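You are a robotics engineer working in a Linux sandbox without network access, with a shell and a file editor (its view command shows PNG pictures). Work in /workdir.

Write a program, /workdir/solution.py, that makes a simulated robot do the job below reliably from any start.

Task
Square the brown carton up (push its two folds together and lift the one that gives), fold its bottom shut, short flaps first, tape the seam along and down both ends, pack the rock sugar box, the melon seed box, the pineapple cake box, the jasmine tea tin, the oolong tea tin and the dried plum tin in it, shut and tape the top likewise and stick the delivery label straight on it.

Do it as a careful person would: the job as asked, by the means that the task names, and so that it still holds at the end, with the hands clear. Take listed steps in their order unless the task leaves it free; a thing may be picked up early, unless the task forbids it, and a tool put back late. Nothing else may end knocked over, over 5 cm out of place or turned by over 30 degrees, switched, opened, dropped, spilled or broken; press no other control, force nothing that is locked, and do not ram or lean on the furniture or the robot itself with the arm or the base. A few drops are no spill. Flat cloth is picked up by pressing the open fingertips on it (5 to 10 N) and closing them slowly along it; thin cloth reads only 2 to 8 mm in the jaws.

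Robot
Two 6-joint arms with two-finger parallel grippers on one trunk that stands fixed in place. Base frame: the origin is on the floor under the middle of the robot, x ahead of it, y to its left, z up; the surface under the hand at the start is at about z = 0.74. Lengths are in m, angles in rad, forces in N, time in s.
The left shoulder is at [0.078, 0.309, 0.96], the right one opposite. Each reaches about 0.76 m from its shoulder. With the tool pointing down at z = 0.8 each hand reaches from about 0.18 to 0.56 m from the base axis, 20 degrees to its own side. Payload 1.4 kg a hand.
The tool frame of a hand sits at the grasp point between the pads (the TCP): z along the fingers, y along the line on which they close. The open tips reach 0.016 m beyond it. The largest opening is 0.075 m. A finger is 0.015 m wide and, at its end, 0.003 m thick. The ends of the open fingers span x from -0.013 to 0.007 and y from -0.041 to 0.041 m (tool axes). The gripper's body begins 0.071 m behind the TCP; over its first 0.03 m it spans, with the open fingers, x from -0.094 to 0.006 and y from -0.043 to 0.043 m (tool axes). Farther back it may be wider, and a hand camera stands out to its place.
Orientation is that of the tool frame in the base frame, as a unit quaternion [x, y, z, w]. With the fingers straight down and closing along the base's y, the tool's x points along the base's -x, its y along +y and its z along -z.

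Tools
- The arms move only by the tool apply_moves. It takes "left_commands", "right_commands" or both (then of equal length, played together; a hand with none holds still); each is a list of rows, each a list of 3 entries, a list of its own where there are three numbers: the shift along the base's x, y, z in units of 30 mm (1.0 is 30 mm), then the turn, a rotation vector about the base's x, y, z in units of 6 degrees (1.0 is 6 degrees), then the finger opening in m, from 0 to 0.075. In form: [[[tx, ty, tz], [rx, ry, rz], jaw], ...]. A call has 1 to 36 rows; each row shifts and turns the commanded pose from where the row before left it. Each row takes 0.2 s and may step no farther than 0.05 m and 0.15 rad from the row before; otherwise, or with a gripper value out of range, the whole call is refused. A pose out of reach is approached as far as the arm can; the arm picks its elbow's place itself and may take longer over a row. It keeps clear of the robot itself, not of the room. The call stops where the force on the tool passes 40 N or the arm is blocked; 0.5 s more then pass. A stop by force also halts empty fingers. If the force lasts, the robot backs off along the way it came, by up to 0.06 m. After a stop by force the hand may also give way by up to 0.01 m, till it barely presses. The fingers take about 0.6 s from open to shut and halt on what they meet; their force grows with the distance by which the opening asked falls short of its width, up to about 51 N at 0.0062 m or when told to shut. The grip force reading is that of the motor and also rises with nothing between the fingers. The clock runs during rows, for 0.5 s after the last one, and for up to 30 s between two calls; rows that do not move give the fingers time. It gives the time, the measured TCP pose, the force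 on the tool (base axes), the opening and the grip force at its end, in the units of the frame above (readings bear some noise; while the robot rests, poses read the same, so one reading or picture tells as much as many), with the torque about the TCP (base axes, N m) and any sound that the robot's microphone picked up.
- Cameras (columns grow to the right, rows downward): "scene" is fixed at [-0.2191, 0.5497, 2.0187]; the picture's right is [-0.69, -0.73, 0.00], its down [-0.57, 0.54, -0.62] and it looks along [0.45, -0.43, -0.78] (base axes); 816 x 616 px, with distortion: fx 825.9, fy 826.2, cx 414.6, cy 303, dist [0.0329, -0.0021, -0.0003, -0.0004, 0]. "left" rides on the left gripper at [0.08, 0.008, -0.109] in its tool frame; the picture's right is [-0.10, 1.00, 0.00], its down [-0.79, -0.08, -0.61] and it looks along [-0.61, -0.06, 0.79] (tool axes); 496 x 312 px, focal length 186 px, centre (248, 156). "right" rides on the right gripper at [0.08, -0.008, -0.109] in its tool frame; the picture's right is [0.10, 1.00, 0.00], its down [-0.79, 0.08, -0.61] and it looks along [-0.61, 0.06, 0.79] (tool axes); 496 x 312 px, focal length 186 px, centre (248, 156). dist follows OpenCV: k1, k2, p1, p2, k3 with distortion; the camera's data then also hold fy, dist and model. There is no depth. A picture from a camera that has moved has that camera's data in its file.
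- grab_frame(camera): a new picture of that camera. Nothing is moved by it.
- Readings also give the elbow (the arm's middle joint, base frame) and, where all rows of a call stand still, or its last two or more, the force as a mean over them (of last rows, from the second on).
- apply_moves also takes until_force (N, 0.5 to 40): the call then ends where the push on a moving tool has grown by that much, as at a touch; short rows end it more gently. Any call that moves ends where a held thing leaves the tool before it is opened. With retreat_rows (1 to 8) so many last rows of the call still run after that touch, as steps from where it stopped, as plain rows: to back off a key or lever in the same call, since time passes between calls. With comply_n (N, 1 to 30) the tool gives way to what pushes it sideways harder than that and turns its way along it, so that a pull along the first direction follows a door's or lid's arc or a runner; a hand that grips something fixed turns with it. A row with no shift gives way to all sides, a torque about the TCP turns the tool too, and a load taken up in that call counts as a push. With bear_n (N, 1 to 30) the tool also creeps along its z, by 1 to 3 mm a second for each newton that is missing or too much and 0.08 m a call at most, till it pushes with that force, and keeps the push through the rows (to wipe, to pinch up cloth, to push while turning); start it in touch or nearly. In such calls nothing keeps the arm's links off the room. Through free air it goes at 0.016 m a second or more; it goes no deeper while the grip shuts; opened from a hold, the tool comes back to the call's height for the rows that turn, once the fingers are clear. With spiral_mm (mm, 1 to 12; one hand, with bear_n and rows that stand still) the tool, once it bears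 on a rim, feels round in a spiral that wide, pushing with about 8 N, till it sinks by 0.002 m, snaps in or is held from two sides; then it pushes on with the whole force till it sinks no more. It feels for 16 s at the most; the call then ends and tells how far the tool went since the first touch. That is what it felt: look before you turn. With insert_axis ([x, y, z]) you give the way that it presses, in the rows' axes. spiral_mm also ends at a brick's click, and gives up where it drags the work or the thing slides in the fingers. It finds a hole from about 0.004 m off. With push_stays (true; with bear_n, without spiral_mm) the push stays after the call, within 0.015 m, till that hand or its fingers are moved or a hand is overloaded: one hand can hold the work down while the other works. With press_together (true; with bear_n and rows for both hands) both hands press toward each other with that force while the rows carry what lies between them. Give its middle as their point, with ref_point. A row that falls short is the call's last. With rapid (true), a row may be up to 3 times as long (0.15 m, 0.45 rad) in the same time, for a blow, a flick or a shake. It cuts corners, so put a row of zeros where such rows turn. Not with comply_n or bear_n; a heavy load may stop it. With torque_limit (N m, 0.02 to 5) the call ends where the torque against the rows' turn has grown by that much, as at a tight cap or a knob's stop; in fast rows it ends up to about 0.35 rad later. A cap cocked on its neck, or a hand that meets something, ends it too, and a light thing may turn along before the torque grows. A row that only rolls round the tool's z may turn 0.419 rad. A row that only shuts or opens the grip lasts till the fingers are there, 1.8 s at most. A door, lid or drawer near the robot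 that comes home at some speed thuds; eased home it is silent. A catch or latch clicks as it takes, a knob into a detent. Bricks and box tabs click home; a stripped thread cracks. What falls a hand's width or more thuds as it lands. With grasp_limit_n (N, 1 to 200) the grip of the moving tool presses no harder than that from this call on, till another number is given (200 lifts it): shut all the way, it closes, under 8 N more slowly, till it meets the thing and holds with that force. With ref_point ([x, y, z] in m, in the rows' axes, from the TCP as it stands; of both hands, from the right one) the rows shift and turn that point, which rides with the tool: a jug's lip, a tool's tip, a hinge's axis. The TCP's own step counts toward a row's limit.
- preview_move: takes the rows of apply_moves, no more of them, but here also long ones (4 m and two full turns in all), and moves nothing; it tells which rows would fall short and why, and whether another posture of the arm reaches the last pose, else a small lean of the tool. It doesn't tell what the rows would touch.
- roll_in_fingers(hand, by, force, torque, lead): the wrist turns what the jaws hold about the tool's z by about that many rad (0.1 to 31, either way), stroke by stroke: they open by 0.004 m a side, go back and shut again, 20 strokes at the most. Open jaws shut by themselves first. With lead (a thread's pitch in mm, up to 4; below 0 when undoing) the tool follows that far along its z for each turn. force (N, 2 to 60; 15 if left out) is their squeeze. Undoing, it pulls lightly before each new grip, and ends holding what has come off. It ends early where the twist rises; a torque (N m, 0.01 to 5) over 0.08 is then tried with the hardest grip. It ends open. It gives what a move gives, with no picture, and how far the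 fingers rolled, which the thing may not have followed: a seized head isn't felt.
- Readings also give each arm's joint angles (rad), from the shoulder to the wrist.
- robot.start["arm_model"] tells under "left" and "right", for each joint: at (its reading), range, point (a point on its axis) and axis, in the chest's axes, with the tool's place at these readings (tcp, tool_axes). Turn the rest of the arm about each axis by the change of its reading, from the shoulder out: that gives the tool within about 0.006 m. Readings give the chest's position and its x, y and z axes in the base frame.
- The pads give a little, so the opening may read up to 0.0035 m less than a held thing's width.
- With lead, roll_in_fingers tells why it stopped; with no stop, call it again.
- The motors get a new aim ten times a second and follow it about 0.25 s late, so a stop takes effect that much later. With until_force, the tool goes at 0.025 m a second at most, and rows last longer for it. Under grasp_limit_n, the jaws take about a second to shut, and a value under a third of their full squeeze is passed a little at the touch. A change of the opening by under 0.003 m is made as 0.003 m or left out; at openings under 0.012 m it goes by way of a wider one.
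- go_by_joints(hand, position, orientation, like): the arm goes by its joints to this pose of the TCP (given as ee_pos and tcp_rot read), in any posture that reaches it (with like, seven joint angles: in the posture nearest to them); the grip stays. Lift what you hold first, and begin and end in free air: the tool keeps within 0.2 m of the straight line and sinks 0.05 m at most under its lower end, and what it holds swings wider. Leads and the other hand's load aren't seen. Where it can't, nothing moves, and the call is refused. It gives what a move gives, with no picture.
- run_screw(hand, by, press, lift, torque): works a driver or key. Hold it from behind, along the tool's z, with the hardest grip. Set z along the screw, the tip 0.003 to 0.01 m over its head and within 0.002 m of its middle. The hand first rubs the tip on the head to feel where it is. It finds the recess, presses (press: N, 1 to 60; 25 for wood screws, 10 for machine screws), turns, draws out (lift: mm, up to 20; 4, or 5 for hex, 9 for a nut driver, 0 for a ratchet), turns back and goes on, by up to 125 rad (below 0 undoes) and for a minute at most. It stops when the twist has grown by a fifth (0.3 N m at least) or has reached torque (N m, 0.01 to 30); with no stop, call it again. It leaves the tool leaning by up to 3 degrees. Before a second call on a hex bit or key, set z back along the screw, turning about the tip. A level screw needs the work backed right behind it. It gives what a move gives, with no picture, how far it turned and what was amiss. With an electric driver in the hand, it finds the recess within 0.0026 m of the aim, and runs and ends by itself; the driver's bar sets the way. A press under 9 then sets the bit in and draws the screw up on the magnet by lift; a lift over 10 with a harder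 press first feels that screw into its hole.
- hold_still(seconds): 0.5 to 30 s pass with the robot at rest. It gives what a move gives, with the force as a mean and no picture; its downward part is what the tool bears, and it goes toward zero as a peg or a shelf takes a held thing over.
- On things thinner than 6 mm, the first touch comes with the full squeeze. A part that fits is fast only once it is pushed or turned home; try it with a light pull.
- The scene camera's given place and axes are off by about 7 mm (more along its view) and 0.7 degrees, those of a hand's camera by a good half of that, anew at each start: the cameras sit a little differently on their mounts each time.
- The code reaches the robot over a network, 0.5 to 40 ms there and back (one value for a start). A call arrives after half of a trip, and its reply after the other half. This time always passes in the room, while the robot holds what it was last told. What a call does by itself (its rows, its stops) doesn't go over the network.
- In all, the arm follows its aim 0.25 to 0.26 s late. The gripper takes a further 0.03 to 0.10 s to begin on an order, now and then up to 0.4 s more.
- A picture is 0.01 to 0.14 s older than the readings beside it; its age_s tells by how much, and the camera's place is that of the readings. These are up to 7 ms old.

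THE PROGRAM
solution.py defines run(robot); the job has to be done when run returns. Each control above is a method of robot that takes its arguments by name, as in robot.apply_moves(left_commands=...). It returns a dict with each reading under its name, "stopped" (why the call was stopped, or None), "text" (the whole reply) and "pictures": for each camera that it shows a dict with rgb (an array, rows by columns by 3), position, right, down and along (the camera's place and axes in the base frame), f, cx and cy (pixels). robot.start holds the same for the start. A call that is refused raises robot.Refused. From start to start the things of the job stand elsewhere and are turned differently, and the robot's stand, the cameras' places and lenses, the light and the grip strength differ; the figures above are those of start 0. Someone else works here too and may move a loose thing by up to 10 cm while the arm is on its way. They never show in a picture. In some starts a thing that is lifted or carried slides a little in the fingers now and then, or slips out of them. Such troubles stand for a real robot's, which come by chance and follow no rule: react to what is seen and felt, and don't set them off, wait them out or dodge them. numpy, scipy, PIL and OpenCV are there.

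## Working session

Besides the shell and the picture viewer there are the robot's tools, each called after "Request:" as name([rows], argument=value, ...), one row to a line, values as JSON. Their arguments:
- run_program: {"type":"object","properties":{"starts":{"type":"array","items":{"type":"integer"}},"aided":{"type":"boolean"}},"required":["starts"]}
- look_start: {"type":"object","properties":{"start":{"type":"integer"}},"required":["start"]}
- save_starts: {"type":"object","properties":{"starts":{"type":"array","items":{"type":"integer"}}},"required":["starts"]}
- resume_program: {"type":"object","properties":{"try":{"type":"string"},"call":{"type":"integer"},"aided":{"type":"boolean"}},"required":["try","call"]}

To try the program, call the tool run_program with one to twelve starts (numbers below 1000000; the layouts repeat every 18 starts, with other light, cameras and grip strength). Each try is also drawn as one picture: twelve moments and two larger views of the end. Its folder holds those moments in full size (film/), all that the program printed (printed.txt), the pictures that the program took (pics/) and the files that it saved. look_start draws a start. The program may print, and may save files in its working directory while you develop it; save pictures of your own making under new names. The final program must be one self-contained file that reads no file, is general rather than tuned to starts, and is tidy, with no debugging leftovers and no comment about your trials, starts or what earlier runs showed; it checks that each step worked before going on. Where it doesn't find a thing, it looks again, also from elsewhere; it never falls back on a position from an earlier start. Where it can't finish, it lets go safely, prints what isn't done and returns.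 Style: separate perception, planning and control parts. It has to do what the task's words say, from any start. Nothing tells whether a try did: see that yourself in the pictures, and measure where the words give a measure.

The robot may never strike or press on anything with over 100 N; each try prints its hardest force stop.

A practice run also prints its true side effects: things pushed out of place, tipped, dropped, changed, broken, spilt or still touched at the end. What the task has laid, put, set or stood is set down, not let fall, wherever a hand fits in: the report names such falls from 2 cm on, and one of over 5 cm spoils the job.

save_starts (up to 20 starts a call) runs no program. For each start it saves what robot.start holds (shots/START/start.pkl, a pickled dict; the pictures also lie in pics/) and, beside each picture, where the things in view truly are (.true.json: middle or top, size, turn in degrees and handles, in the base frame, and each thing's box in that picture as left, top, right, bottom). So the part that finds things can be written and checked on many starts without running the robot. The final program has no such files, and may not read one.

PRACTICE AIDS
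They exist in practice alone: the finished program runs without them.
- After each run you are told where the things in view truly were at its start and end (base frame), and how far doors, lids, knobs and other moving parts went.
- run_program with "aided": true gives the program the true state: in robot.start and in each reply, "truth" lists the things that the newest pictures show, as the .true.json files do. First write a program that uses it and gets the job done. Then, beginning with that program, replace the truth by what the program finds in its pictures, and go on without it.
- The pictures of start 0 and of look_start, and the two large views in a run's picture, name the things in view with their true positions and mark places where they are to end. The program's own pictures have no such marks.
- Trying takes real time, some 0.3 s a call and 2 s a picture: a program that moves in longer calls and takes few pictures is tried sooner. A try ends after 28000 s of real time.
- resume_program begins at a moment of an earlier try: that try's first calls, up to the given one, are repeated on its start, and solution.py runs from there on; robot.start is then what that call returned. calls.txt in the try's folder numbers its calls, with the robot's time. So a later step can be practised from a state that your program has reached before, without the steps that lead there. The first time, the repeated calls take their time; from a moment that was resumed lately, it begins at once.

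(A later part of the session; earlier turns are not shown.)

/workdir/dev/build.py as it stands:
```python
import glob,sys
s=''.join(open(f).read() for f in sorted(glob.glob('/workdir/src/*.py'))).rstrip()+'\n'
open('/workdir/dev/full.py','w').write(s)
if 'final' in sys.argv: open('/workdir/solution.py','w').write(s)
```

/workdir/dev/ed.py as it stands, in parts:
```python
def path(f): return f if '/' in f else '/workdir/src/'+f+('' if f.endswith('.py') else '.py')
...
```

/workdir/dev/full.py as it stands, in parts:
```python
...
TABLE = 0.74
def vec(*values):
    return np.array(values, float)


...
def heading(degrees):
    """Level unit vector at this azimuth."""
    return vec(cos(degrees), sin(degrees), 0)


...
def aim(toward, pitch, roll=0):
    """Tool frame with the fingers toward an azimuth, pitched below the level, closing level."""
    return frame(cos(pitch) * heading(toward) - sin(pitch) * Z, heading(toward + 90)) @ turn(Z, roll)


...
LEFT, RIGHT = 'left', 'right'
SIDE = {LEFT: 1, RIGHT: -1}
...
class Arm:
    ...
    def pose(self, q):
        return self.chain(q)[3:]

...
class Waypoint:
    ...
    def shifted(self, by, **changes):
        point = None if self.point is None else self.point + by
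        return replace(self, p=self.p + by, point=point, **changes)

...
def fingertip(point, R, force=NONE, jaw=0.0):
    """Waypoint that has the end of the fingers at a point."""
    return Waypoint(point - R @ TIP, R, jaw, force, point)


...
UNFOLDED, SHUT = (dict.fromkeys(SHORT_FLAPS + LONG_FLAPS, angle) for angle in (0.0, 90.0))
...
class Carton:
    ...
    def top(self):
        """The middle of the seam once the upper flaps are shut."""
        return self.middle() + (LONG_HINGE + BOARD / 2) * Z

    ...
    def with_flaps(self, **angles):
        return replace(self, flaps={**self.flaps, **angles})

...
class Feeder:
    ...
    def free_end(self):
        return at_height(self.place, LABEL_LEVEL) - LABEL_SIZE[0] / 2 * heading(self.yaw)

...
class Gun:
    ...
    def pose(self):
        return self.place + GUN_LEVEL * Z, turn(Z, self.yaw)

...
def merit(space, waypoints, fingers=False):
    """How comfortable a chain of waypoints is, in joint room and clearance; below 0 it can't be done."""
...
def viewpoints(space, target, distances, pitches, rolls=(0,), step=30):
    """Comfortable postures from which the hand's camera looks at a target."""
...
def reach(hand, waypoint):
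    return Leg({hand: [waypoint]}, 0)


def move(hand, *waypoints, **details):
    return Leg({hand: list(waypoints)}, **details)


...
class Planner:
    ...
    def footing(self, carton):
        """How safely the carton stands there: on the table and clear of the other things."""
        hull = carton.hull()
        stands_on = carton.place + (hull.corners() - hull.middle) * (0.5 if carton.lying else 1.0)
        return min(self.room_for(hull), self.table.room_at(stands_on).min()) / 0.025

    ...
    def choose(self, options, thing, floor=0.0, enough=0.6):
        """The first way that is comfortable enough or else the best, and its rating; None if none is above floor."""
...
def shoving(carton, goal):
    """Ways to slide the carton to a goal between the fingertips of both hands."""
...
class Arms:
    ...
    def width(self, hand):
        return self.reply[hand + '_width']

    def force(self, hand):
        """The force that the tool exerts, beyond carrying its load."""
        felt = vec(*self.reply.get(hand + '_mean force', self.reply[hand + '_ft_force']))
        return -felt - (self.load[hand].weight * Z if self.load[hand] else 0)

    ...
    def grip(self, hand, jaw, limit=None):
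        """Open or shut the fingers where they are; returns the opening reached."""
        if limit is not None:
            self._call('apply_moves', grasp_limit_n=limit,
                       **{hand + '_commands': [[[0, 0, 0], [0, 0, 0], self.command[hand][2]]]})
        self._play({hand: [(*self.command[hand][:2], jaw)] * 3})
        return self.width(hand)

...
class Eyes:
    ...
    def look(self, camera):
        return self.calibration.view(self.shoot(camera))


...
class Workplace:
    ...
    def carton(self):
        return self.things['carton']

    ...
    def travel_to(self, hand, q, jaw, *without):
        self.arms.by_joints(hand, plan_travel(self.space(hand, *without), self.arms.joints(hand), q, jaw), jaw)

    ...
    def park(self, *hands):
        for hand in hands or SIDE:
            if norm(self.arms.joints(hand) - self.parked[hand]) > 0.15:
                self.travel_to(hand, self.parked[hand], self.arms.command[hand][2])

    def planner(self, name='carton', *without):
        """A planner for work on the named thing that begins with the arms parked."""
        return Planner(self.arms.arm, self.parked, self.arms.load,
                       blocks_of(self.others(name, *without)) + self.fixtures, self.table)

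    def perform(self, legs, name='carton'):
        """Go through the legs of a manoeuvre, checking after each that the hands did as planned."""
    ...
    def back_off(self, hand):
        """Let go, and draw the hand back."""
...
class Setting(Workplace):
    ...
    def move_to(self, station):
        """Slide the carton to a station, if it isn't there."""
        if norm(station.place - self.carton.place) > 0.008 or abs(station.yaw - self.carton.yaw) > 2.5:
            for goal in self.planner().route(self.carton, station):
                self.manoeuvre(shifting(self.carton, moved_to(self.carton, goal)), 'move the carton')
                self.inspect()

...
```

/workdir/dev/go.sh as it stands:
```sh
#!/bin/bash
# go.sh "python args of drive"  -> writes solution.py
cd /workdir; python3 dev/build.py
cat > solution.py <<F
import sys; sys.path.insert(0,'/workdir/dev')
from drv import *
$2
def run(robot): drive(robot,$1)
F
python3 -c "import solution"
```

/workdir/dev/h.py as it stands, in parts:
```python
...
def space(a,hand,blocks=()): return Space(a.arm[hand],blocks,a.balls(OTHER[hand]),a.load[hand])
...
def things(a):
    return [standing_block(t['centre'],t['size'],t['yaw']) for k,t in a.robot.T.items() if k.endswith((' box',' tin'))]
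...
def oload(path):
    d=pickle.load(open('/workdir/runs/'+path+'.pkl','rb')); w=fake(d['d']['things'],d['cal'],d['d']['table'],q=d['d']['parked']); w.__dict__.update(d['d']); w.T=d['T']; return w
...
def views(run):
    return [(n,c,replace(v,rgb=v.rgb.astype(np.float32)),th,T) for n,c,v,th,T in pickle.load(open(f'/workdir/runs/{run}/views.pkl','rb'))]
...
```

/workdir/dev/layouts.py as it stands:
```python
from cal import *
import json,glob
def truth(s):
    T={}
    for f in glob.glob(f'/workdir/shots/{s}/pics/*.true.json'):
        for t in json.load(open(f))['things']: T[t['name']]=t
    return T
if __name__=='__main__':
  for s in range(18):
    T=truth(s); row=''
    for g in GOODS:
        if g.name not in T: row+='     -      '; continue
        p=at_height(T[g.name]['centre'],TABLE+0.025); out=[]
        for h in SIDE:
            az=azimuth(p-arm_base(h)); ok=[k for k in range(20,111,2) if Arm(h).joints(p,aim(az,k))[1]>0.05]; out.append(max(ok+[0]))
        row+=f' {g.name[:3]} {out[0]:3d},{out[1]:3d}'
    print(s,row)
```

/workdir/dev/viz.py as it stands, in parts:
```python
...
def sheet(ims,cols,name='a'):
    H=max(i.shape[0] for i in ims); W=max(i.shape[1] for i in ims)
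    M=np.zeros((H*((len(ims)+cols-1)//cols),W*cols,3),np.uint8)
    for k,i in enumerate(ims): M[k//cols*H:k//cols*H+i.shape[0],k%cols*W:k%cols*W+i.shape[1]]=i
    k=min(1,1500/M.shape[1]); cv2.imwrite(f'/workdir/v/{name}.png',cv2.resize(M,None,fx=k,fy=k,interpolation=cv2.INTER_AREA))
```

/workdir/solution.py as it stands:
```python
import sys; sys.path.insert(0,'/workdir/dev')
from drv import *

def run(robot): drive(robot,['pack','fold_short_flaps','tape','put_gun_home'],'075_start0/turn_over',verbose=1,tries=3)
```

```bash
cd /workdir; sed -n 1,177p src/e_travel.py; cat dev/h.py | head -70
```

```text
# ======================================================================================
# Planning: free ways
# ======================================================================================

ROBOT_BODY = [standing_block(vec(0, 0), (0.31, 0.82, 0.9), foot=0), replace(MAST, half=MAST.half + 0.01), HEAD]
PARKED = vec(-0.55, -0.35, 1.55, 1.3, math.pi / 2, 0)
TRAVEL_MARGIN = 0.03


class Trouble(Exception):
    """A step didn't go as it should."""


class Space:
    """What one arm has to keep clear of; its fingers and its load may touch the work."""

    def __init__(self, arm, blocks, others=None, load=None, work=()):
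        self.arm, self.others, self.load, self.work = arm, others, load, len(work)
        blocks = [*work, *blocks, *ROBOT_BODY]
        self.middles = np.array([b.middle for b in blocks])
        self.halves = np.array([b.half for b in blocks])
        self.axes = np.array([b.axes for b in blocks])
        self.rounds = np.array([[b.is_round] for b in blocks])

    def clearance(self, q, jaw, fingers=True):
        """Least distance of the arm from anything; the fingers may be left out where they are to touch."""
        balls = self.arm.balls(q, jaw, self.load)[:-4]
        points, radii = balls[:, :3], balls[:, 3]
        gaps = box_distance((points[None] - self.middles[:, None]) @ self.axes, self.halves[:, None], self.rounds) - radii
        gaps[:self.work, :BOTH_FINGERS] = gaps[:self.work, BOTH_FINGERS + len(PALM_BALLS):-9] = 1
        least = min(gaps[:, 0 if fingers else TIP_BALLS:].min(), (points[:, 2] - radii)[0 if fingers else TIP_BALLS:].min() - TABLE)
        least = min(least, (np.linalg.norm(points[:-3] - arm_base(self.arm.hand), axis=1) - radii[:-3]).min() - 0.082)
        if self.others is not None:
            apart = np.linalg.norm(points[:, None] - self.others[:, :3], axis=-1)
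            least = min(least, (apart - radii[:, None] - self.others[:, 3]).min())
        return least


def plan_travel(space, start, goal, jaw):
    """Joint postures from start to goal, with clear straight joint moves between them."""
    arm = space.arm
    ends = [(q, space.clearance(q, jaw) - 0.003) for q in (start, goal)]

    def is_clear(q):
        needed = min(TRAVEL_MARGIN, *(c + 0.04 * np.abs(q - end).max() for end, c in ends))
        return space.clearance(q, jaw) >= needed

    def is_free(a, b):
        steps = int(np.abs((b - a) * vec(1, 1, 1, 0.6, 0.6, 0.5)).max() / 0.025) + 2
        order = sorted(range(1, steps), key=lambda i: -(i & -i))
        return all(is_clear(a + (b - a) * i / steps) for i in order)

    if is_free(start, goal):
        return [start, goal]
    nodes = [start, goal, PARKED]
    for q in (start, goal):
        p, R = arm.pose(q)
        for back, up in ((0.04, 0), (0.08, 0), (0, 0.05), (0.04, 0.05), (0, 0.11), (0.08, 0.1), (0.04, 0.18)):
            via, room = arm.joints(p - back * R[:, 2] + up * Z, R)
            if room > 0.02:
                nodes.append(via)
        nodes += [q - vec(0, lift, 0, 0, 0, 0) for lift in (0.15, 0.35, 0.7)]
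    chance = np.random.default_rng(0)
    blocked, free = {(0, 1), (1, 0)}, set()
    for spread in (0.0, 0.2, 0.35, 0.6):
        for _ in range(40 if spread else 0):
            q = start + (goal - start) * chance.choice([0, 1, chance.random()]) + chance.normal(0, spread, 6)
            nodes.append(np.clip(q - vec(0, spread, 0, 0, 0, 0), JOINT_MIN + 0.2, JOINT_MAX - 0.2))
        nodes[2:] = [q for q in nodes[2:] if is_clear(q) and arm.joints(*arm.pose(q))[1] > 0]
        for _ in range(400):
            way = shortest_way(nodes, blocked)
            if way is None:
                break
            for a, b in zip(way, way[1:]):
                if (a, b) not in free and not is_free(nodes[a], nodes[b]):
                    blocked |= {(a, b), (b, a)}
                    break
                free.add((a, b))
            else:
                return [nodes[i] for i in way]
    raise Trouble(f'no free way for the {arm.hand} arm')


def shortest_way(nodes, blocked):
    """Indices of the shortest chain from node 0 to node 1 that uses no blocked pair."""
    nodes = np.array(nodes)
    lengths = np.linalg.norm(nodes[:, None] - nodes, axis=-1) + 0.1
    queue, done = [(0.0, 0.0, [0])], set()
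    while queue:
        _, cost, way = heapq.heappop(queue)
        last = way[-1]
        if last == 1:
            return way
        if last not in done:
            done.add(last)
            for i in range(len(nodes)):
                if i not in done and (last, i) not in blocked:
                    total = cost + lengths[last, i]
                    heapq.heappush(queue, (total + lengths[i, 1], total, way + [i]))
    return None


def merit(space, waypoints, fingers=False):
    """How comfortable a chain of waypoints is, in joint room and clearance; below 0 it can't be done."""
    worst = 1.0
    for w in waypoints:
        worst = min(worst, space.arm.aims(w, space.load)[1] / 0.3)
        if worst < 0:
            break
        worst = min(worst, space.clearance(space.arm.joints(w.p, w.R)[0], w.jaw, fingers) / 0.02)
    return worst


def best_of(options, score, what):
    """The option with the highest score; the first among equals."""
    top, best = max(((score(option), option) for option in options), key=lambda pair: pair[0])
    if top < 0:
        raise Trouble(f'no way to {what}')
    return best


# ======================================================================================
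# Planning: viewpoints
# ======================================================================================

SIGHT = vec(-sin(20), 0, cos(20))       # a line of sight of a hand's camera that passes clear of the fingers


def viewpoints(space, target, distances, pitches, rolls=(0,), step=30):
    """Comfortable postures from which the hand's camera looks at a target."""
    ahead = azimuth(target - arm_base(space.arm.hand))
    for distance, pitch, roll, swing in itertools.product(distances, pitches, rolls, range(-90, 91, step)):
        R = aim(ahead + swing, pitch, roll)
        q, room = space.arm.joints(target - R @ (distance * SIGHT + CAMERA), R)
        if room > 0.12 and space.clearance(q, OPEN) > 0.025:
            yield q


def parking_posture(arm, scene, blocks):
    """A folded posture in which the arm hides least of the table from the scene camera."""
    spots = scene.project(np.array(list(itertools.product(np.arange(0.25, 0.7, 0.03), np.arange(-0.6, 0.3, 0.03), [0.8]))))

    def score(q):
        view = replace(scene, hidden=np.zeros_like(scene.hidden))
        view.hide_balls(arm.balls(q, OPEN))
        return view.is_open(spots).mean() - 0.02 * norm(q - PARKED) if Space(arm, blocks).clearance(q, OPEN) > 0.03 else -1

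    return best_of((PARKED + vec(swing, -back, 0.6 * back, 0, 0, 0) for swing in (0, -0.35, -0.7, 0.4, 0.8)
                    for back in (0, 0.4)), score, 'park')


def watching(space, target, scene, start):
    """A near posture that looks at a target from another side than the scene camera, and leaves it in its view."""
    to_scene = unit(scene - target)

    def score(q):
        balls = space.arm.balls(q, OPEN)
        off_line = np.linalg.norm(np.cross(balls[:, :3] - target, to_scene), axis=1) - balls[:, 3]
        p, R = space.arm.pose(q)
        return 10 * min(off_line.min(), 0.15) - max(0.5, unit(p + R @ CAMERA - target) @ to_scene) - 0.05 * norm(q - start)

    return max(viewpoints(space, target, (0.3, 0.37), (50, 70, 90), (-40, 0, 40)), key=score, default=None)


def varied_viewpoints(space, targets):
    """A posture for each target, as unlike each other as can be."""
    chosen = []
    for target in targets:
        options = list(viewpoints(space, target, (0.28, 0.36, 0.45), (15, 35, 55, 75, 95), (-90, -45, 0, 45, 90)))
        if options:
            def novelty(q):
                far = norm(space.arm.pose(q)[0] - target)
                return min([norm((q - other) * vec(2, 1, 1, 1, 1, 0.7)) for other in chosen] + [2.0]) - 4 * far
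            chosen.append(max(options, key=novelty))
    return chosen


"""experiment harness on top of full.py"""
import sys,pickle,time
sys.path.insert(0,'/workdir/dev')
from full import *
import full
np.set_printoptions(precision=3,suppress=True,linewidth=170)
class Rec:
    def __init__(s,robot,n=0,truth=None):
        s._r=robot; s.n=n; s.start=robot.start; s.Refused=robot.Refused; s.T=truth or {}; s._note(robot.start)
    def _note(s,r):
        for t in r.get('truth',[]): s.T[t['name']]=t
    def __getattr__(s,k):
        f=getattr(s._r,k)
        def g(**a):
            s.n+=1; r=f(**a); s._note(r); return r
        return g
def state(a,names='FBF BBF LBF RBF LW'):
    t=a.robot.T; s=''
    for k,v in t.items():
        if k.startswith('brown carton ') and 'now' in v:
            n=''.join(w[0] for w in k.split()[2:]).upper()
            if n in names.split(): s+=f" {n}={v['now']:.0f}"
    c=t['brown carton']; return f"{c['centre']} yaw {c['yaw']} tilt {c['tilt']}{s}"
def save(a,name,**v):
    d=dict(n=a.robot.n,T=a.robot.T,command=a.command,load=a.load,arm=a.arm,v=v)
    pickle.dump(d,open(name+'.pkl','wb')); print('CHECKPOINT',name,'call',a.robot.n)
def load(robot,path):
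    d=pickle.load(open('/workdir/runs/'+path+'.pkl','rb')); a=Arms(Rec(robot,d['n'],d['T'])); a.command=d['command']; a.load=d['load']; a.arm=d.get('arm',a.arm)
    return a,type('V',(),d['v'])
def space(a,hand,blocks=()): return Space(a.arm[hand],blocks,a.balls(OTHER[hand]),a.load[hand])
def travel(a,hand,w,blocks=()):
    q1,room=a.arm[hand].joints(w.p,w.R)
    if room<0: raise Trouble(f'unreachable {q1}')
    a.by_joints(hand,plan_travel(space(a,hand,blocks),a.joints(hand),q1,w.jaw),w.jaw)
def park(a,hand,blocks=(),jaw=OPEN): travel(a,hand,Waypoint(*a.arm[hand].pose(PARKED),jaw),blocks)
def grab(a,c): return a.picture(c)
def things(a):
    return [standing_block(t['centre'],t['size'],t['yaw']) for k,t in a.robot.T.items() if k.endswith((' box',' tin'))]
def wsave(w,name,**v):
    a=w.arms; d={k:x for k,x in w.__dict__.items() if k not in('arms','eyes','v')}
    pickle.dump(dict(n=a.robot.n,T=a.robot.T,command=a.command,load=a.load,cal=w.eyes.calibration,gains=w.eyes.gains,d=d,v=v),open(name+'.pkl','wb')); print('CHECKPOINT',name,'call',a.robot.n)
def wload(robot,path,cls=None):
    d=pickle.load(open('/workdir/runs/'+path+'.pkl','rb')); cls=cls or getattr(full,'Job',Workplace); w=cls.__new__(cls)
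    w.arms=Arms(Rec(robot,d['n'],d['T'])); w.eyes=Eyes(w.arms); w.eyes.adopt(d['cal']); w.eyes.gains=d['gains']; w.arms.command=d['command']; w.arms.load=d['load']; w.__dict__.update(d['d']); w.v=type('V',(),d['v'])
    return w
def fake(things,cal=None,table=None,fixtures=None,q=None):
    """offline workplace with arms at given joints"""
    class R: pass
    r=R(); r.start={}; q=q or {h:PARKED for h in SIDE}
    for h in SIDE:
        p,M=ideal_pose(h,q[h]); r.start.update({h+'_ee_pos':p,h+'_tcp_rot':Rotation.from_matrix(M).as_quat(),h+'_joint angles':np.insert(q[h],2,0),h+'_width':OPEN})
    w=Job.__new__(Job); w.arms=Arms(r); w.eyes=Eyes(w.arms); w.eyes.adopt(cal or Calibration()); w.things=dict(things); w.table=table; w.fixtures=fixtures if fixtures is not None else table.blocks(); w.parked=q; w.packed=[]
    return w
def oload(path):
    d=pickle.load(open('/workdir/runs/'+path+'.pkl','rb')); w=fake(d['d']['things'],d['cal'],d['d']['table'],q=d['d']['parked']); w.__dict__.update(d['d']); w.T=d['T']; return w
def why(space,w,fingers=True):
    q,room=space.arm.joints(w.p,w.R); b=space.arm.balls(q,w.jaw,space.load)[0 if fingers else TIP_BALLS:-4]
    g=box_distance((b[None,:,:3]-space.middles[:,None])@space.axes,space.halves[:,None],space.rounds)-b[:,3]; i,j=np.unravel_index(g.argmin(),g.shape)
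    return f'room {room:.2f} q {np.degrees(q).round()} clr {space.clearance(q,w.jaw,fingers):.3f} block {space.middles[i]} {g.min():.3f} ball {j-len(b)} table {(b[:,2]-b[:,3]).min()-TABLE:.3f}'
import traceback
def watch(w):
    """keep every view with the things as then believed"""
    w.eyes.seen=[]; shoot=w.eyes.shoot
    def sh(c):
        s=shoot(c); v=w.eyes.calibration.view(s)
        w.eyes.seen.append((w.arms.robot.n,c,replace(v,rgb=v.rgb.astype(np.float16)),dict(w.things),dict(w.arms.robot.T))); del w.eyes.seen[:-60]; return s
    w.eyes.shoot=sh
def dump(w): pickle.dump(w.eyes.seen,open('views.pkl','wb'))
def views(run):
    return [(n,c,replace(v,rgb=v.rgb.astype(np.float32)),th,T) for n,c,v,th,T in pickle.load(open(f'/workdir/runs/{run}/views.pkl','rb'))]
```

```bash
cd /workdir; python3 - <<'E'
import sys; sys.path.insert(0,'dev')
from h import *
w=oload('076_start0/trouble')
for k,v in w.T.items():
    if 'label' in k or 'feeder' in k or 'tape' in k: print(v)
print(w.things['feeder'], w.carton)
import layouts
for s in range(18):
    t=layouts.truth(s); l=[v for k,v in t.items() if 'label' in k] if isinstance(t,dict) else None
    print(s,l[0]['centre'],l[0]['yaw'],end=' | ')
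E
sed -n 1,30p dev/t1.py; sed -n 1,30p dev/t3.py; sed -n 70,100p dev/h.py; cat dev/viz.py | head -40
```

```text
{'name': 'delivery label', 'centre': [0.629, -0.14, 0.815], 'size': [0.076, 0.114, 0.0], 'yaw': -90.0, 'tilt': 0, 'foot_top_z': [0.814, 0.816]}
{'name': 'red tape gun', 'centre': [0.424, -0.59, 0.769], 'size': [0.307, 0.125, 0.058], 'yaw': 24.0, 'tilt': 0, 'foot_top_z': [0.74, 0.798], 'handles': [[0.345, -0.644, 0.769]]}
{'name': 'label feeder', 'centre': [0.655, -0.14, 0.777], 'size': [0.12, 0.118, 0.075], 'yaw': -90.0, 'tilt': 0, 'foot_top_z': [0.74, 0.815]}
Feeder(place=array([ 0.625, -0.14 ,  0.74 ]), yaw=np.float64(0.4431467768229309), loaded=True) Carton(place=array([ 0.419, -0.137,  0.74 ]), yaw=np.float64(-52.45692400870618), lying=False, taped=True, shear=np.float64(92.33579182722163), flaps={'left': np.float64(87.76827802210961), 'right': np.float64(84.15021877428427), 'near': np.float64(78.49799884583338), 'far': np.float64(82.83358757031387)})
0 [0.629, -0.14, 0.815] -90.0 | 1 [0.633, -0.088, 0.815] -98.0 | 2 [0.649, -0.212, 0.815] -95.0 | 3 [0.669, -0.084, 0.815] -70.0 | 4 [0.657, -0.183, 0.815] -69.0 | 5 [0.679, -0.152, 0.815] -82.0 | 6 [0.656, -0.058, 0.815] -97.0 | 7 [0.644, -0.188, 0.815] -77.0 | 8 [0.667, -0.195, 0.815] -121.0 | 9 [0.653, -0.222, 0.815] -92.0 | 10 [0.529, 0.01, 0.815] -90.0 | 11 [0.579, -0.09, 0.815] -90.0 | 12 [0.74, 0.023, 0.815] -88.0 | 13 [0.672, -0.091, 0.815] -119.0 | 14 [0.587, -0.086, 0.815] -90.0 | 15 [0.617, -0.142, 0.815] -89.0 | 16 [0.628, -0.212, 0.815] -98.0 | 17 [0.629, -0.04, 0.815] -90.0 | from off import *
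# kinematic maps, empty table
w=world(3); w.things={'gun':Gun(vec(0.5,-1.2,TABLE),0)}; w.fixtures=[]; P=planner(w)
def chart(name,make,work,yaws):
    print(name); t0=time.time()
    for x in np.arange(0.54,0.27,-0.04):
        print(f'{x:.2f}',' | '.join(''.join((lambda r:'.' if r<=0 else str(min(9,int(10*r))))(P.choose(*work(make(vec(x,y,TABLE),yaw)),0,0.9)[1]) for y in np.arange(0.04,-0.37,-0.04)) for yaw in yaws))
    print('yaws',yaws,'y 0.04..-0.36',round(time.time()-t0))
if __name__=='__main__':
    chart('squaring',FlatCarton,lambda c:(squaring(c),c),(-105,-90,-75,-60))
    chart('sliding',FlatCarton,lambda c:(sliding(c,c),c),(-114,-90,-75,-53))
    L=lambda p,y:Carton(p,y,True,shear=80)
    chart('standing',L,lambda c:(standing_up(c,c),c),(-105,-90,-75,-60))
from t1 import *
def D(n,o,c,lim=0.45):
    print(n,c.place[:2],c.yaw); o=list(o); b=P.choose(o,c,-3)[0]; print(' option',[i for i,x in enumerate(o) if x is b]); diag(P,b,c,lim)
if __name__=='__main__':
  c=Carton(vec(0.38,-0.22,TABLE),-85,shear=85); D('L',folding_short(c,LEFT,135),c)
  P.loads=dict(left=None,right=TAPING_GRIP.load())
  for x,y,yaw,t in ((0.44,-0.15,-55,1),(0.42,-0.22,-55,1),(0.42,-0.15,-68,1),(0.38,-0.12,-58,1)):
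    c=Carton(vec(x,y,TABLE),yaw,taped=t).with_flaps(left=88,right=88,near=45,far=45); D('tape',taping(c,TAPING_GRIP),c,0.3)
    return [(n,c,replace(v,rgb=v.rgb.astype(np.float32)),th,T) for n,c,v,th,T in pickle.load(open(f'/workdir/runs/{run}/views.pkl','rb'))]
def session(robot,path,body):
    w=wload(robot,path); watch(w)
    try: body(w,w.arms)
    except Trouble as e: print('TROUBLE',e,'|',' < '.join(f'{f.name}:{f.lineno}' for f in traceback.extract_tb(e.__traceback__)[:0:-1]),'call',w.arms.robot.n)
    finally: dump(w)
def diag(P,legs,carton,lim=0.5):
    balls,work=dict(P.resting),blocks_of([carton])
    for i,leg in enumerate(legs):
        later=work if leg.after is None else blocks_of([leg.after]); bad={}
        if leg.swept and P.room_for(*leg.swept)/0.02<lim: print(' leg',i,'swept',round(P.room_for(*leg.swept),3))
        for k,ws in enumerate(zip(*leg.chains.values())):
            for h,w in zip(leg.chains,ws):
                s=Space(P.arms[h],P.blocks+work*(leg.speed==0),balls[OTHER[h]],P.loads[h],work if later is work else ())
                q=s.arm.joints(w.p,w.R)[0]; qa,room=s.arm.aims(w,s.load); b=balls[h]=s.arm.balls(q,w.jaw,s.load); c=s.clearance(q,w.jaw,leg.speed==0)
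                if room/0.3<min(lim,bad.get(h+'q',(9,))[0]): bad[h+'q']=(room/0.3,f'#{k} q {np.degrees(q).round()} aim {np.degrees(qa).round()}')
                if c/0.02<min(lim,bad.get(h+'c',(9,))[0]):
                    b=b[:-4]; g=box_distance((b[None,:,:3]-s.middles[:,None])@s.axes,s.halves[:,None],s.rounds)-b[:,3]; m=np.unravel_index(np.abs(g-c).argmin(),g.shape)
                    o=np.linalg.norm(b[:,None,:3]-s.others[:,:3],axis=-1)-b[:,3:]-s.others[:,3]
                    bad[h+'c']=(c/0.02,f'#{k} '+(f'block {m[0]} {s.middles[m[0]].round(2)} ball {m[1]}/{len(b)}' if abs(g[m]-c)<1e-9 else f'other arm {np.unravel_index(o.argmin(),o.shape)}'.replace('np.int64','') if abs(o.min()-c)<1e-9 else f'table/self ball {(b[:,2]-b[:,3]).argmin()}'))
        for k,(v,t) in bad.items(): print(f' leg {i} {k} {v:.2f} {t}')
        work=later
from h import *
def draw(view,solids,scale=2,flip=None,reach=3):
    im=np.clip(view.rgb[:,:,::-1]*255,0,255).astype(np.uint8); im[view.hidden>0]//=2
    im=cv2.resize(im,None,fx=scale,fy=scale,interpolation=cv2.INTER_CUBIC)
    if solids:
        o=Outline(view,solids,reach)
        for p,w,of in zip(o.pixels,o.weights,o.offsets):
            s=(w*np.exp(-0.5*(of/1.2)**2)).max()
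            cv2.circle(im,tuple(int(round(v)) for v in (p+0.5)*scale-0.5),1,(0,255,0) if s>0.4 else (0,0,255),-1)
    if view.rgb.shape[0]==312 and flip is not False: im=im[::-1,::-1].copy()
    return im
def sheet(ims,cols,name='a'):
    H=max(i.shape[0] for i in ims); W=max(i.shape[1] for i in ims)
    M=np.zeros((H*((len(ims)+cols-1)//cols),W*cols,3),np.uint8)
    for k,i in enumerate(ims): M[k//cols*H:k//cols*H+i.shape[0],k%cols*W:k%cols*W+i.shape[1]]=i
    k=min(1,1500/M.shape[1]); cv2.imwrite(f'/workdir/v/{name}.png',cv2.resize(M,None,fx=k,fy=k,interpolation=cv2.INTER_AREA))
```

```bash
cd /workdir; cat > src/f6_label.py <<'E'
# ======================================================================================
# Planning: the label
# ======================================================================================

def label_grasp(feeder, pitch, roll):
    """The fingers round the label's free end, one over it and one under it."""
    return fingertip(feeder.free_end() + 0.017 * heading(feeder.yaw), aim(feeder.yaw, pitch, roll), jaw=0.035)


E
python3 dev/build.py; cat > /tmp/a.py <<'E'
import sys; sys.path.insert(0,'/workdir/dev')
from h import *
w=oload('076_start0/trouble'); w.things['carton']=w.carton.with_flaps(**SHUT); P=w.planner(); c=w.carton; f=w.things['feeder']
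for x,y,yaw in ((0.42,0.1,-125),(0.4,0.12,-130),(0.42,0.12,-135),(0.38,0.1,-120),(0.38,0.05,-110)):
    g=replace(c,place=vec(x,y,TABLE),yaw=yaw); print(x,y,yaw,P.footing(g),P.choose(shoving(c,g),c,-3)[1])
    w.things['carton']=g
    for h in SIDE:
        for roll in (90,-90):
            print('  ',h,roll,[round(merit(w.space(h,'feeder'),[label_grasp(f,p,roll)]),2) for p in (5,12,20,28)], [round(merit(w.space(h,'feeder'),[fingertip(g.top()+0.04*g.along*SIDE[h]*-1+0.006*Z,aim(g.yaw+180*(h==RIGHT),p,roll))]),2) for p in (5,12,20,28)])
    w.things['carton']=c
E
python3 /tmp/a.py
```

```text
0.42 0.1 -125 0.0 1.0
   left 90 [0.13, 0.18, -0.03, -0.43] [np.float64(-3.05), np.float64(-2.27), np.float64(-1.49), np.float64(-0.82)]
   left -90 [np.float64(-0.08), np.float64(0.56), np.float64(0.55), np.float64(0.19)] [np.float64(-3.54), np.float64(-2.99), np.float64(-2.43), np.float64(-1.96)]
   right 90 [np.float64(-0.19), np.float64(0.54), 1.0, 1.0] [np.float64(-0.27), np.float64(-0.13), np.float64(0.16), np.float64(0.38)]
   right -90 [np.float64(0.26), 1.0, 1.0, 1.0] [np.float64(-0.48), np.float64(-0.13), np.float64(0.16), np.float64(0.38)]
0.4 0.12 -130 0.0 0.8506358007225845
   left 90 [0.13, 0.18, -0.03, -0.43] [np.float64(-3.03), np.float64(-2.36), np.float64(-1.67), np.float64(-1.04)]
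   left -90 [np.float64(-0.03), np.float64(0.45), np.float64(0.55), np.float64(0.19)] [np.float64(-3.61), np.float64(-3.14), np.float64(-2.65), np.float64(-2.21)]
   right 90 [np.float64(-0.19), np.float64(0.54), 1.0, 1.0] [np.float64(-0.4), np.float64(-0.13), np.float64(0.16), np.float64(0.38)]
   right -90 [np.float64(0.26), 1.0, 1.0, 1.0] [np.float64(-0.35), np.float64(-0.39), np.float64(0.16), np.float64(0.38)]
0.42 0.12 -135 0.0 0.6143585558680694
   left 90 [0.13, 0.18, -0.03, -0.43] [np.float64(-3.66), np.float64(-3.3), np.float64(-2.91), np.float64(-2.03)]
   left -90 [np.float64(0.33), np.float64(0.73), np.float64(0.55), np.float64(0.19)] [np.float64(-3.67), np.float64(-3.23), np.float64(-2.76), np.float64(-2.34)]
   right 90 [np.float64(-0.19), np.float64(0.54), 1.0, 1.0] [np.float64(-0.28), np.float64(-0.13), np.float64(0.16), np.float64(0.38)]
   right -90 [np.float64(0.26), 1.0, 1.0, 1.0] [np.float64(-0.13), np.float64(-0.13), np.float64(0.16), np.float64(0.38)]
0.38 0.1 -120 0.0 0.5712525696804341
   left 90 [0.13, 0.18, -0.03, -0.43] [np.float64(-1.73), np.float64(-1.11), np.float64(-0.45), np.float64(-0.52)]
   left -90 [np.float64(-0.93), np.float64(-0.09), np.float64(0.55), np.float64(0.19)] [np.float64(-3.43), np.float64(-2.37), np.float64(-1.3), np.float64(-0.53)]
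   right 90 [np.float64(-0.19), np.float64(0.54), 1.0, 1.0] [np.float64(-0.53), np.float64(-0.13), np.float64(0.16), np.float64(0.38)]
   right -90 [np.float64(0.26), 1.0, 1.0, 1.0] [np.float64(-0.82), np.float64(-0.36), np.float64(0.16), np.float64(0.38)]
0.38 0.05 -110 1.5279999 1.0
   left 90 [0.13, 0.18, -0.03, -0.43] [np.float64(-0.75), np.float64(-0.4), np.float64(-1.34), np.float64(-1.99)]
   left -90 [np.float64(-2.28), np.float64(-0.72), np.float64(0.32), np.float64(0.19)] [np.float64(-1.74), np.float64(-0.31), np.float64(0.16), np.float64(0.38)]
   right 90 [np.float64(-0.19), np.float64(0.54), 1.0, 1.0] [np.float64(-0.4), np.float64(-0.13), np.float64(0.16), np.float64(0.38)]
   right -90 [np.float64(-0.48), np.float64(-0.44), np.float64(0.32), 1.0] [np.float64(-1.2), np.float64(-0.19), np.float64(0.16), np.float64(0.38)]
```

```bash
cd /workdir; cat > /tmp/e.py <<'E'
def lab(w):
    t=w.arms.robot.T['delivery label']; return f"label {np.round(np.array(t['centre'])*1e3).astype(int)} size {t['size']} y{t['yaw']} t{t['tilt']} z{t['foot_top_z']}"
def exp(w,a):
    for h in SIDE: w.back_off(h)
    w.park(); w.things['carton']=w.carton.with_flaps(**SHUT)
    w.move_to(replace(w.carton,place=vec(0.39,0.045,TABLE),yaw=-115))
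    w.things['carton']=w.carton.with_flaps(**SHUT)
def exp2(w,a):
    f=w.things['feeder']; g=label_grasp(f,22,-90); back=-g.R[:,2]
    q=max(viewpoints(w.space(LEFT),f.free_end()-0.03*X,(0.25,0.3),(10,20,30),(0,)),key=lambda q:a.arm[LEFT].pose(q)[0][0]-abs(a.arm[LEFT].pose(q)[0][2]-0.85)); w.travel_to(LEFT,q,OPEN)
    w.perform([reach(RIGHT,g.shifted(0.05*back)),move(RIGHT,g.shifted(0.03*back),exact=True)])
    w.eyes.look(LEFT); w.eyes.look(RIGHT)
    w.perform([move(RIGHT,g,exact=True,speed=0.04)]); w.eyes.look(LEFT)
    print(a.grip(RIGHT,0),lab(w)); w.eyes.look(LEFT); g=replace(g,jaw=0)
    for b,u in ((0.01,0.01),(0.03,0.02),(0.06,0.03),(0.1,0.06)):
        a.go(RIGHT,g.shifted(-b*heading(f.yaw)+u*Z),speed=0.04); w.eyes.look(LEFT); print(b,u,a.force(RIGHT).round(),a.width(RIGHT),lab(w),a.sounds[-1:])
    w.eyes.look(RIGHT); w.eyes.look(SCENE)
E
dev/go.sh "[exp,exp2],'076_start0/trouble',verbose=1" "$(cat /tmp/e.py)"
```

```text
(no output)
```

Request:
resume_program(try="076_start0", call=688, aided=true)

```text
start 0: the program ran to its end; ended at 1527 s after 19 calls; force stops 0; side effects: none; picture: runs/077_start0/film.png
truly, at the start (base frame, m): brown carton middle [0.411, -0.158, 0.742], turned -86.0 degrees; rock sugar box middle [0.603, 0.145, 0.758], turned 8.0 degrees; brown carton inside top [0.366, -0.162, 0.818], turned -86.0 degrees; melon seed box middle [0.45, 0.15, 0.759], turned 157.0 degrees; pineapple cake box middle [0.66, -0.007, 0.755], turned -118.0 degrees; jasmine tea tin middle [0.34, 0.171, 0.76], turned -101.0 degrees; oolong tea tin middle [0.47, 0.046, 0.76], turned 104.0 degrees; dried plum tin middle [0.544, 0.015, 0.757], turned -81.0 degrees; delivery label middle [0.629, -0.14, 0.815], turned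 -90.0 degrees; brown carton front bottom flap middle [0.322, -0.165, 0.742], turned to 0.0 degrees (shut 90.0, open 0.0); brown carton left bottom flap middle [0.324, -0.13, 0.748], turned to 0.0 degrees (shut 90.0, open 0.0); brown carton back bottom flap middle [0.333, -0.314, 0.751], turned to 0.0 degrees (shut 90.0, open 0.0); brown carton left wall middle [0.408, -0.123, 0.748], turned to 2.0 degrees (shut 90.0, open 0.0); brown carton back wall middle [0.422, -0.308, 0.751], turned to 178.0 degrees (shut 90.0, open 0.0); brown carton front top flap middle [0.5, -0.152, 0.742], turned to 0.0 degrees (shut 90.0, open 0.0); brown carton left top flap middle [0.493, -0.117, 0.748], turned to 0.0 degrees (shut 90.0, open 0.0)
truly, at the end (base frame, m): brown carton middle [0.473, 0.019, 0.792], turned -111.0 degrees; delivery label middle [0.629, -0.14, 0.815], turned -90.0 degrees; brown carton front top flap middle [0.437, 0.033, 0.843], turned to 90.2 degrees (shut 90.0, open 0.0); brown carton back top flap middle [0.363, 0.056, 0.843], turned to 90.0 degrees (shut 90.0, open 0.0); label feeder middle [0.655, -0.14, 0.777], turned -90.0 degrees; brown carton back wall middle [0.328, 0.069, 0.792], turned to 92.2 degrees (shut 90.0, open 0.0); brown carton left top flap middle [0.428, 0.112, 0.839], turned to 89.9 degrees (shut 90.0, open 0.0); brown carton left wall middle [0.441, 0.148, 0.792], turned to 87.8 degrees (shut 90.0, open 0.0); carton leaflet middle [0.813, -0.47, 0.873], turned -90.0 degrees; red tape gun middle [0.434, -0.586, 0.769], turned 24.0 degrees
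truly, parts that move: brown carton front bottom flap turns from 90 (shut) to 0 (open) degrees: 0 at the start, 0 to 90.1 on the way, 90 at the end; brown carton left bottom flap turns from 90 (shut) to 0 (open) degrees: 0 at the start, 0 to 89.8 on the way, 89.7 at the end; brown carton back bottom flap turns from 90 (shut) to 0 (open) degrees: 0 at the start, 0 to 90.1 on the way, 90 at the end; brown carton left wall turns from 90 (shut) to 0 (open) degrees: 2 at the start, 2 to 87.8 on the way, 87.8 at the end; brown carton back wall turns from 90 (shut) to 0 (open) degrees: 178 at the start, 92.2 to 178 on the way, 92.2 at the end; brown carton front top flap turns from 90 (shut) to 0 (open) degrees: 0 at the start, 0 to 90.3 on the way, 90.2 at the end; brown carton left top flap turns from 90 (shut) to 0 (open) degrees: 0 at the start, -0.8 to 149.5 on the way, 89.9 at the end; brown carton right top flap turns from 90 (shut) to 0 (open) degrees: -0 at the start, -0.1 to 91.9 on the way, 89.9 at the end
   3 [476  20 792] y-110 t90 sh88 B 90 90 90 90 T 90 90 90 90 l e[-2 -3  1] F[-1 -6  0] r e[15 -3  2] F[ 2  9 -2]
   saw [323  70 793] y-111 sh91 90 88 87 85 | true [473  19 792] y-111 t90 sh88 B 90 90 90 90 T 90 90 90 90
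exp call 705 cpu 1 [473  19 792] y-111 t90 sh88 B 90 90 90 90 T 90 90 90 90
   at leg 0 of 2 [473  19 792] y-111 t90 sh88 B 90 90 90 90 T 90 90 90 90 [  32. -126.   48.] 0.0347
TROUBLE right hand out of reach, approached as far as the arm can: row 14 (row 14: the arm would meet the other arm | _play:2040 < by_joints:2087 < travel_to:2183 < travel:2186 < perform:2206 call 707
```

```bash
cd /workdir; python3 - <<'E'
s=open('/tmp/e.py').read()
a=s.index("    q=max(viewpoints"); b=s.index("    w.perform([reach(RIGHT,g.sh")
s=s[:a]+s[b:].replace("    w.eyes.look(LEFT); w.eyes.look(RIGHT)\n","""    q=max(viewpoints(w.space(LEFT),f.free_end()-0.03*X,(0.27,0.32),(0,10,20,30,40),(0,),10),key=lambda q:a.arm[LEFT].pose(q)[0][0]-2*abs(a.arm[LEFT].pose(q)[0][2]-0.85)); w.travel_to(LEFT,q,OPEN)
    w.eyes.look(LEFT); w.eyes.look(RIGHT)
""",1)
open('/tmp/e.py','w').write(s)
E
dev/go.sh "[exp2],'077_start0/exp',verbose=1" "$(cat /tmp/e.py)"
```

```text
(no output)
```

Request:
resume_program(try="077_start0", call=705, aided=true)

```text
start 0: the program ran to its end; ended at 1538 s after 21 calls; force stops 0; side effects: tp label is still touched; picture: runs/078_start0/film.png
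truly, at the start (base frame, m): brown carton middle [0.411, -0.158, 0.742], turned -86.0 degrees; rock sugar box middle [0.603, 0.145, 0.758], turned 8.0 degrees; brown carton inside top [0.366, -0.162, 0.818], turned -86.0 degrees; melon seed box middle [0.45, 0.15, 0.759], turned 157.0 degrees; pineapple cake box middle [0.66, -0.007, 0.755], turned -118.0 degrees; jasmine tea tin middle [0.34, 0.171, 0.76], turned -101.0 degrees; oolong tea tin middle [0.47, 0.046, 0.76], turned 104.0 degrees; dried plum tin middle [0.544, 0.015, 0.757], turned -81.0 degrees; delivery label middle [0.629, -0.14, 0.815], turned -90.0 degrees; brown carton front bottom flap middle [0.322, -0.165, 0.742], turned to 0.0 degrees (shut 90.0, open 0.0); brown carton left bottom flap middle [0.324, -0.13, 0.748], turned to 0.0 degrees (shut 90.0, open 0.0); brown carton back bottom flap middle [0.333, -0.314, 0.751], turned to 0.0 degrees (shut 90.0, open 0.0); brown carton left wall middle [0.408, -0.123, 0.748], turned to 2.0 degrees (shut 90.0, open 0.0); brown carton back wall middle [0.422, -0.308, 0.751], turned to 178.0 degrees (shut 90.0, open 0.0); brown carton front top flap middle [0.5, -0.152, 0.742], turned to 0.0 degrees (shut 90.0, open 0.0); brown carton left top flap middle [0.493, -0.117, 0.748], turned to 0.0 degrees (shut 90.0, open 0.0)
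truly, at the end (base frame, m): brown carton middle [0.455, 0.015, 0.792], turned -118.0 degrees; delivery label middle [0.522, -0.141, 0.85], turned -90.0 degrees; brown carton front top flap middle [0.421, 0.033, 0.843], turned to 90.2 degrees (shut 90.0, open 0.0); brown carton right top flap middle [0.35, -0.015, 0.839], turned to 89.9 degrees (shut 90.0, open 0.0); brown carton right wall middle [0.333, -0.049, 0.792], turned to 87.8 degrees (shut 90.0, open 0.0); label feeder middle [0.655, -0.14, 0.777], turned -90.0 degrees; brown carton left wall middle [0.438, 0.148, 0.792], turned to 87.8 degrees (shut 90.0, open 0.0); brown carton back top flap middle [0.35, 0.065, 0.843], turned to 90.0 degrees (shut 90.0, open 0.0); brown carton back wall middle [0.317, 0.083, 0.792], turned to 92.2 degrees (shut 90.0, open 0.0); red tape gun middle [0.434, -0.586, 0.769], turned 24.0 degrees
truly, parts that move: brown carton front bottom flap turns from 90 (shut) to 0 (open) degrees: 0 at the start, 0 to 0 on the way, 0 at the end; brown carton left bottom flap turns from 90 (shut) to 0 (open) degrees: 0 at the start, 0 to 0 on the way, 0 at the end; brown carton back bottom flap turns from 90 (shut) to 0 (open) degrees: 0 at the start, 0 to 0 on the way, 0 at the end; brown carton left wall turns from 90 (shut) to 0 (open) degrees: 2 at the start, 2 to 87.8 on the way, 87.8 at the end; brown carton back wall turns from 90 (shut) to 0 (open) degrees: 178 at the start, 92.2 to 178 on the way, 92.2 at the end; brown carton front top flap turns from 90 (shut) to 0 (open) degrees: 0 at the start, 0 to 90.2 on the way, 90.2 at the end; brown carton left top flap turns from 90 (shut) to 0 (open) degrees: 0 at the start, 0 to 89.9 on the way, 89.9 at the end; brown carton right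 wall turns from 90 (shut) to 0 (open) degrees: 87.8 at the start, 87.8 to 87.8 on the way, 87.8 at the end
0.0002 label [ 630 -140  822] size [0.076, 0.114, 0.0] y-90.0 t0 z[0.815, 0.829]
0.01 0.01 [ 0.  0. -1.] 0.0002 label [ 619 -143  823] size [0.076, 0.114, 0.0] y-90.0 t1 z[0.815, 0.83] []
0.03 0.02 [-1. -0. -0.] 0.0002 label [ 600 -141  828] size [0.076, 0.114, 0.0] y-90.0 t13 z[0.815, 0.84] []
0.06 0.03 [-1. -0.  0.] 0.0002 label [ 568 -146  832] size [0.076, 0.114, 0.0] y-90.0 t18 z[0.815, 0.849] []
0.1 0.06 [-2. -0.  1.] 0.0002 label [ 522 -141  850] size [0.076, 0.114, 0.0] y-90.0 t36 z[0.82, 0.881] []
exp2 call 726 cpu 0 [455  15 792] y-118 t90 sh88 B 90 90 90 90 T 90 90 90 90
```

```bash
cd /workdir; cat > dev/sv.py <<'E'
"""sheet of a run's views: sv.py RUN cols [indices]"""
from viz import *
V=views(sys.argv[1]); idx=[int(i) for i in sys.argv[3:]] or range(len(V))
ims=[]
for i in idx:
    n,c,v,th,T=V[i]; im=np.clip(v.rgb[:,:,::-1]*255,0,255).astype(np.uint8)
    im=im[::-1,::-1].copy() if c!='scene' else cv2.resize(im[100:500,90:726],(496,312),interpolation=cv2.INTER_AREA)
    cv2.putText(im,f'{i} {n} {c}',(3,14),0,0.45,(0,255,255)); ims.append(im)
sheet(ims,int(sys.argv[2])); print(len(V))
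E
python3 dev/sv.py 078_start0 3
```

```text
10
```

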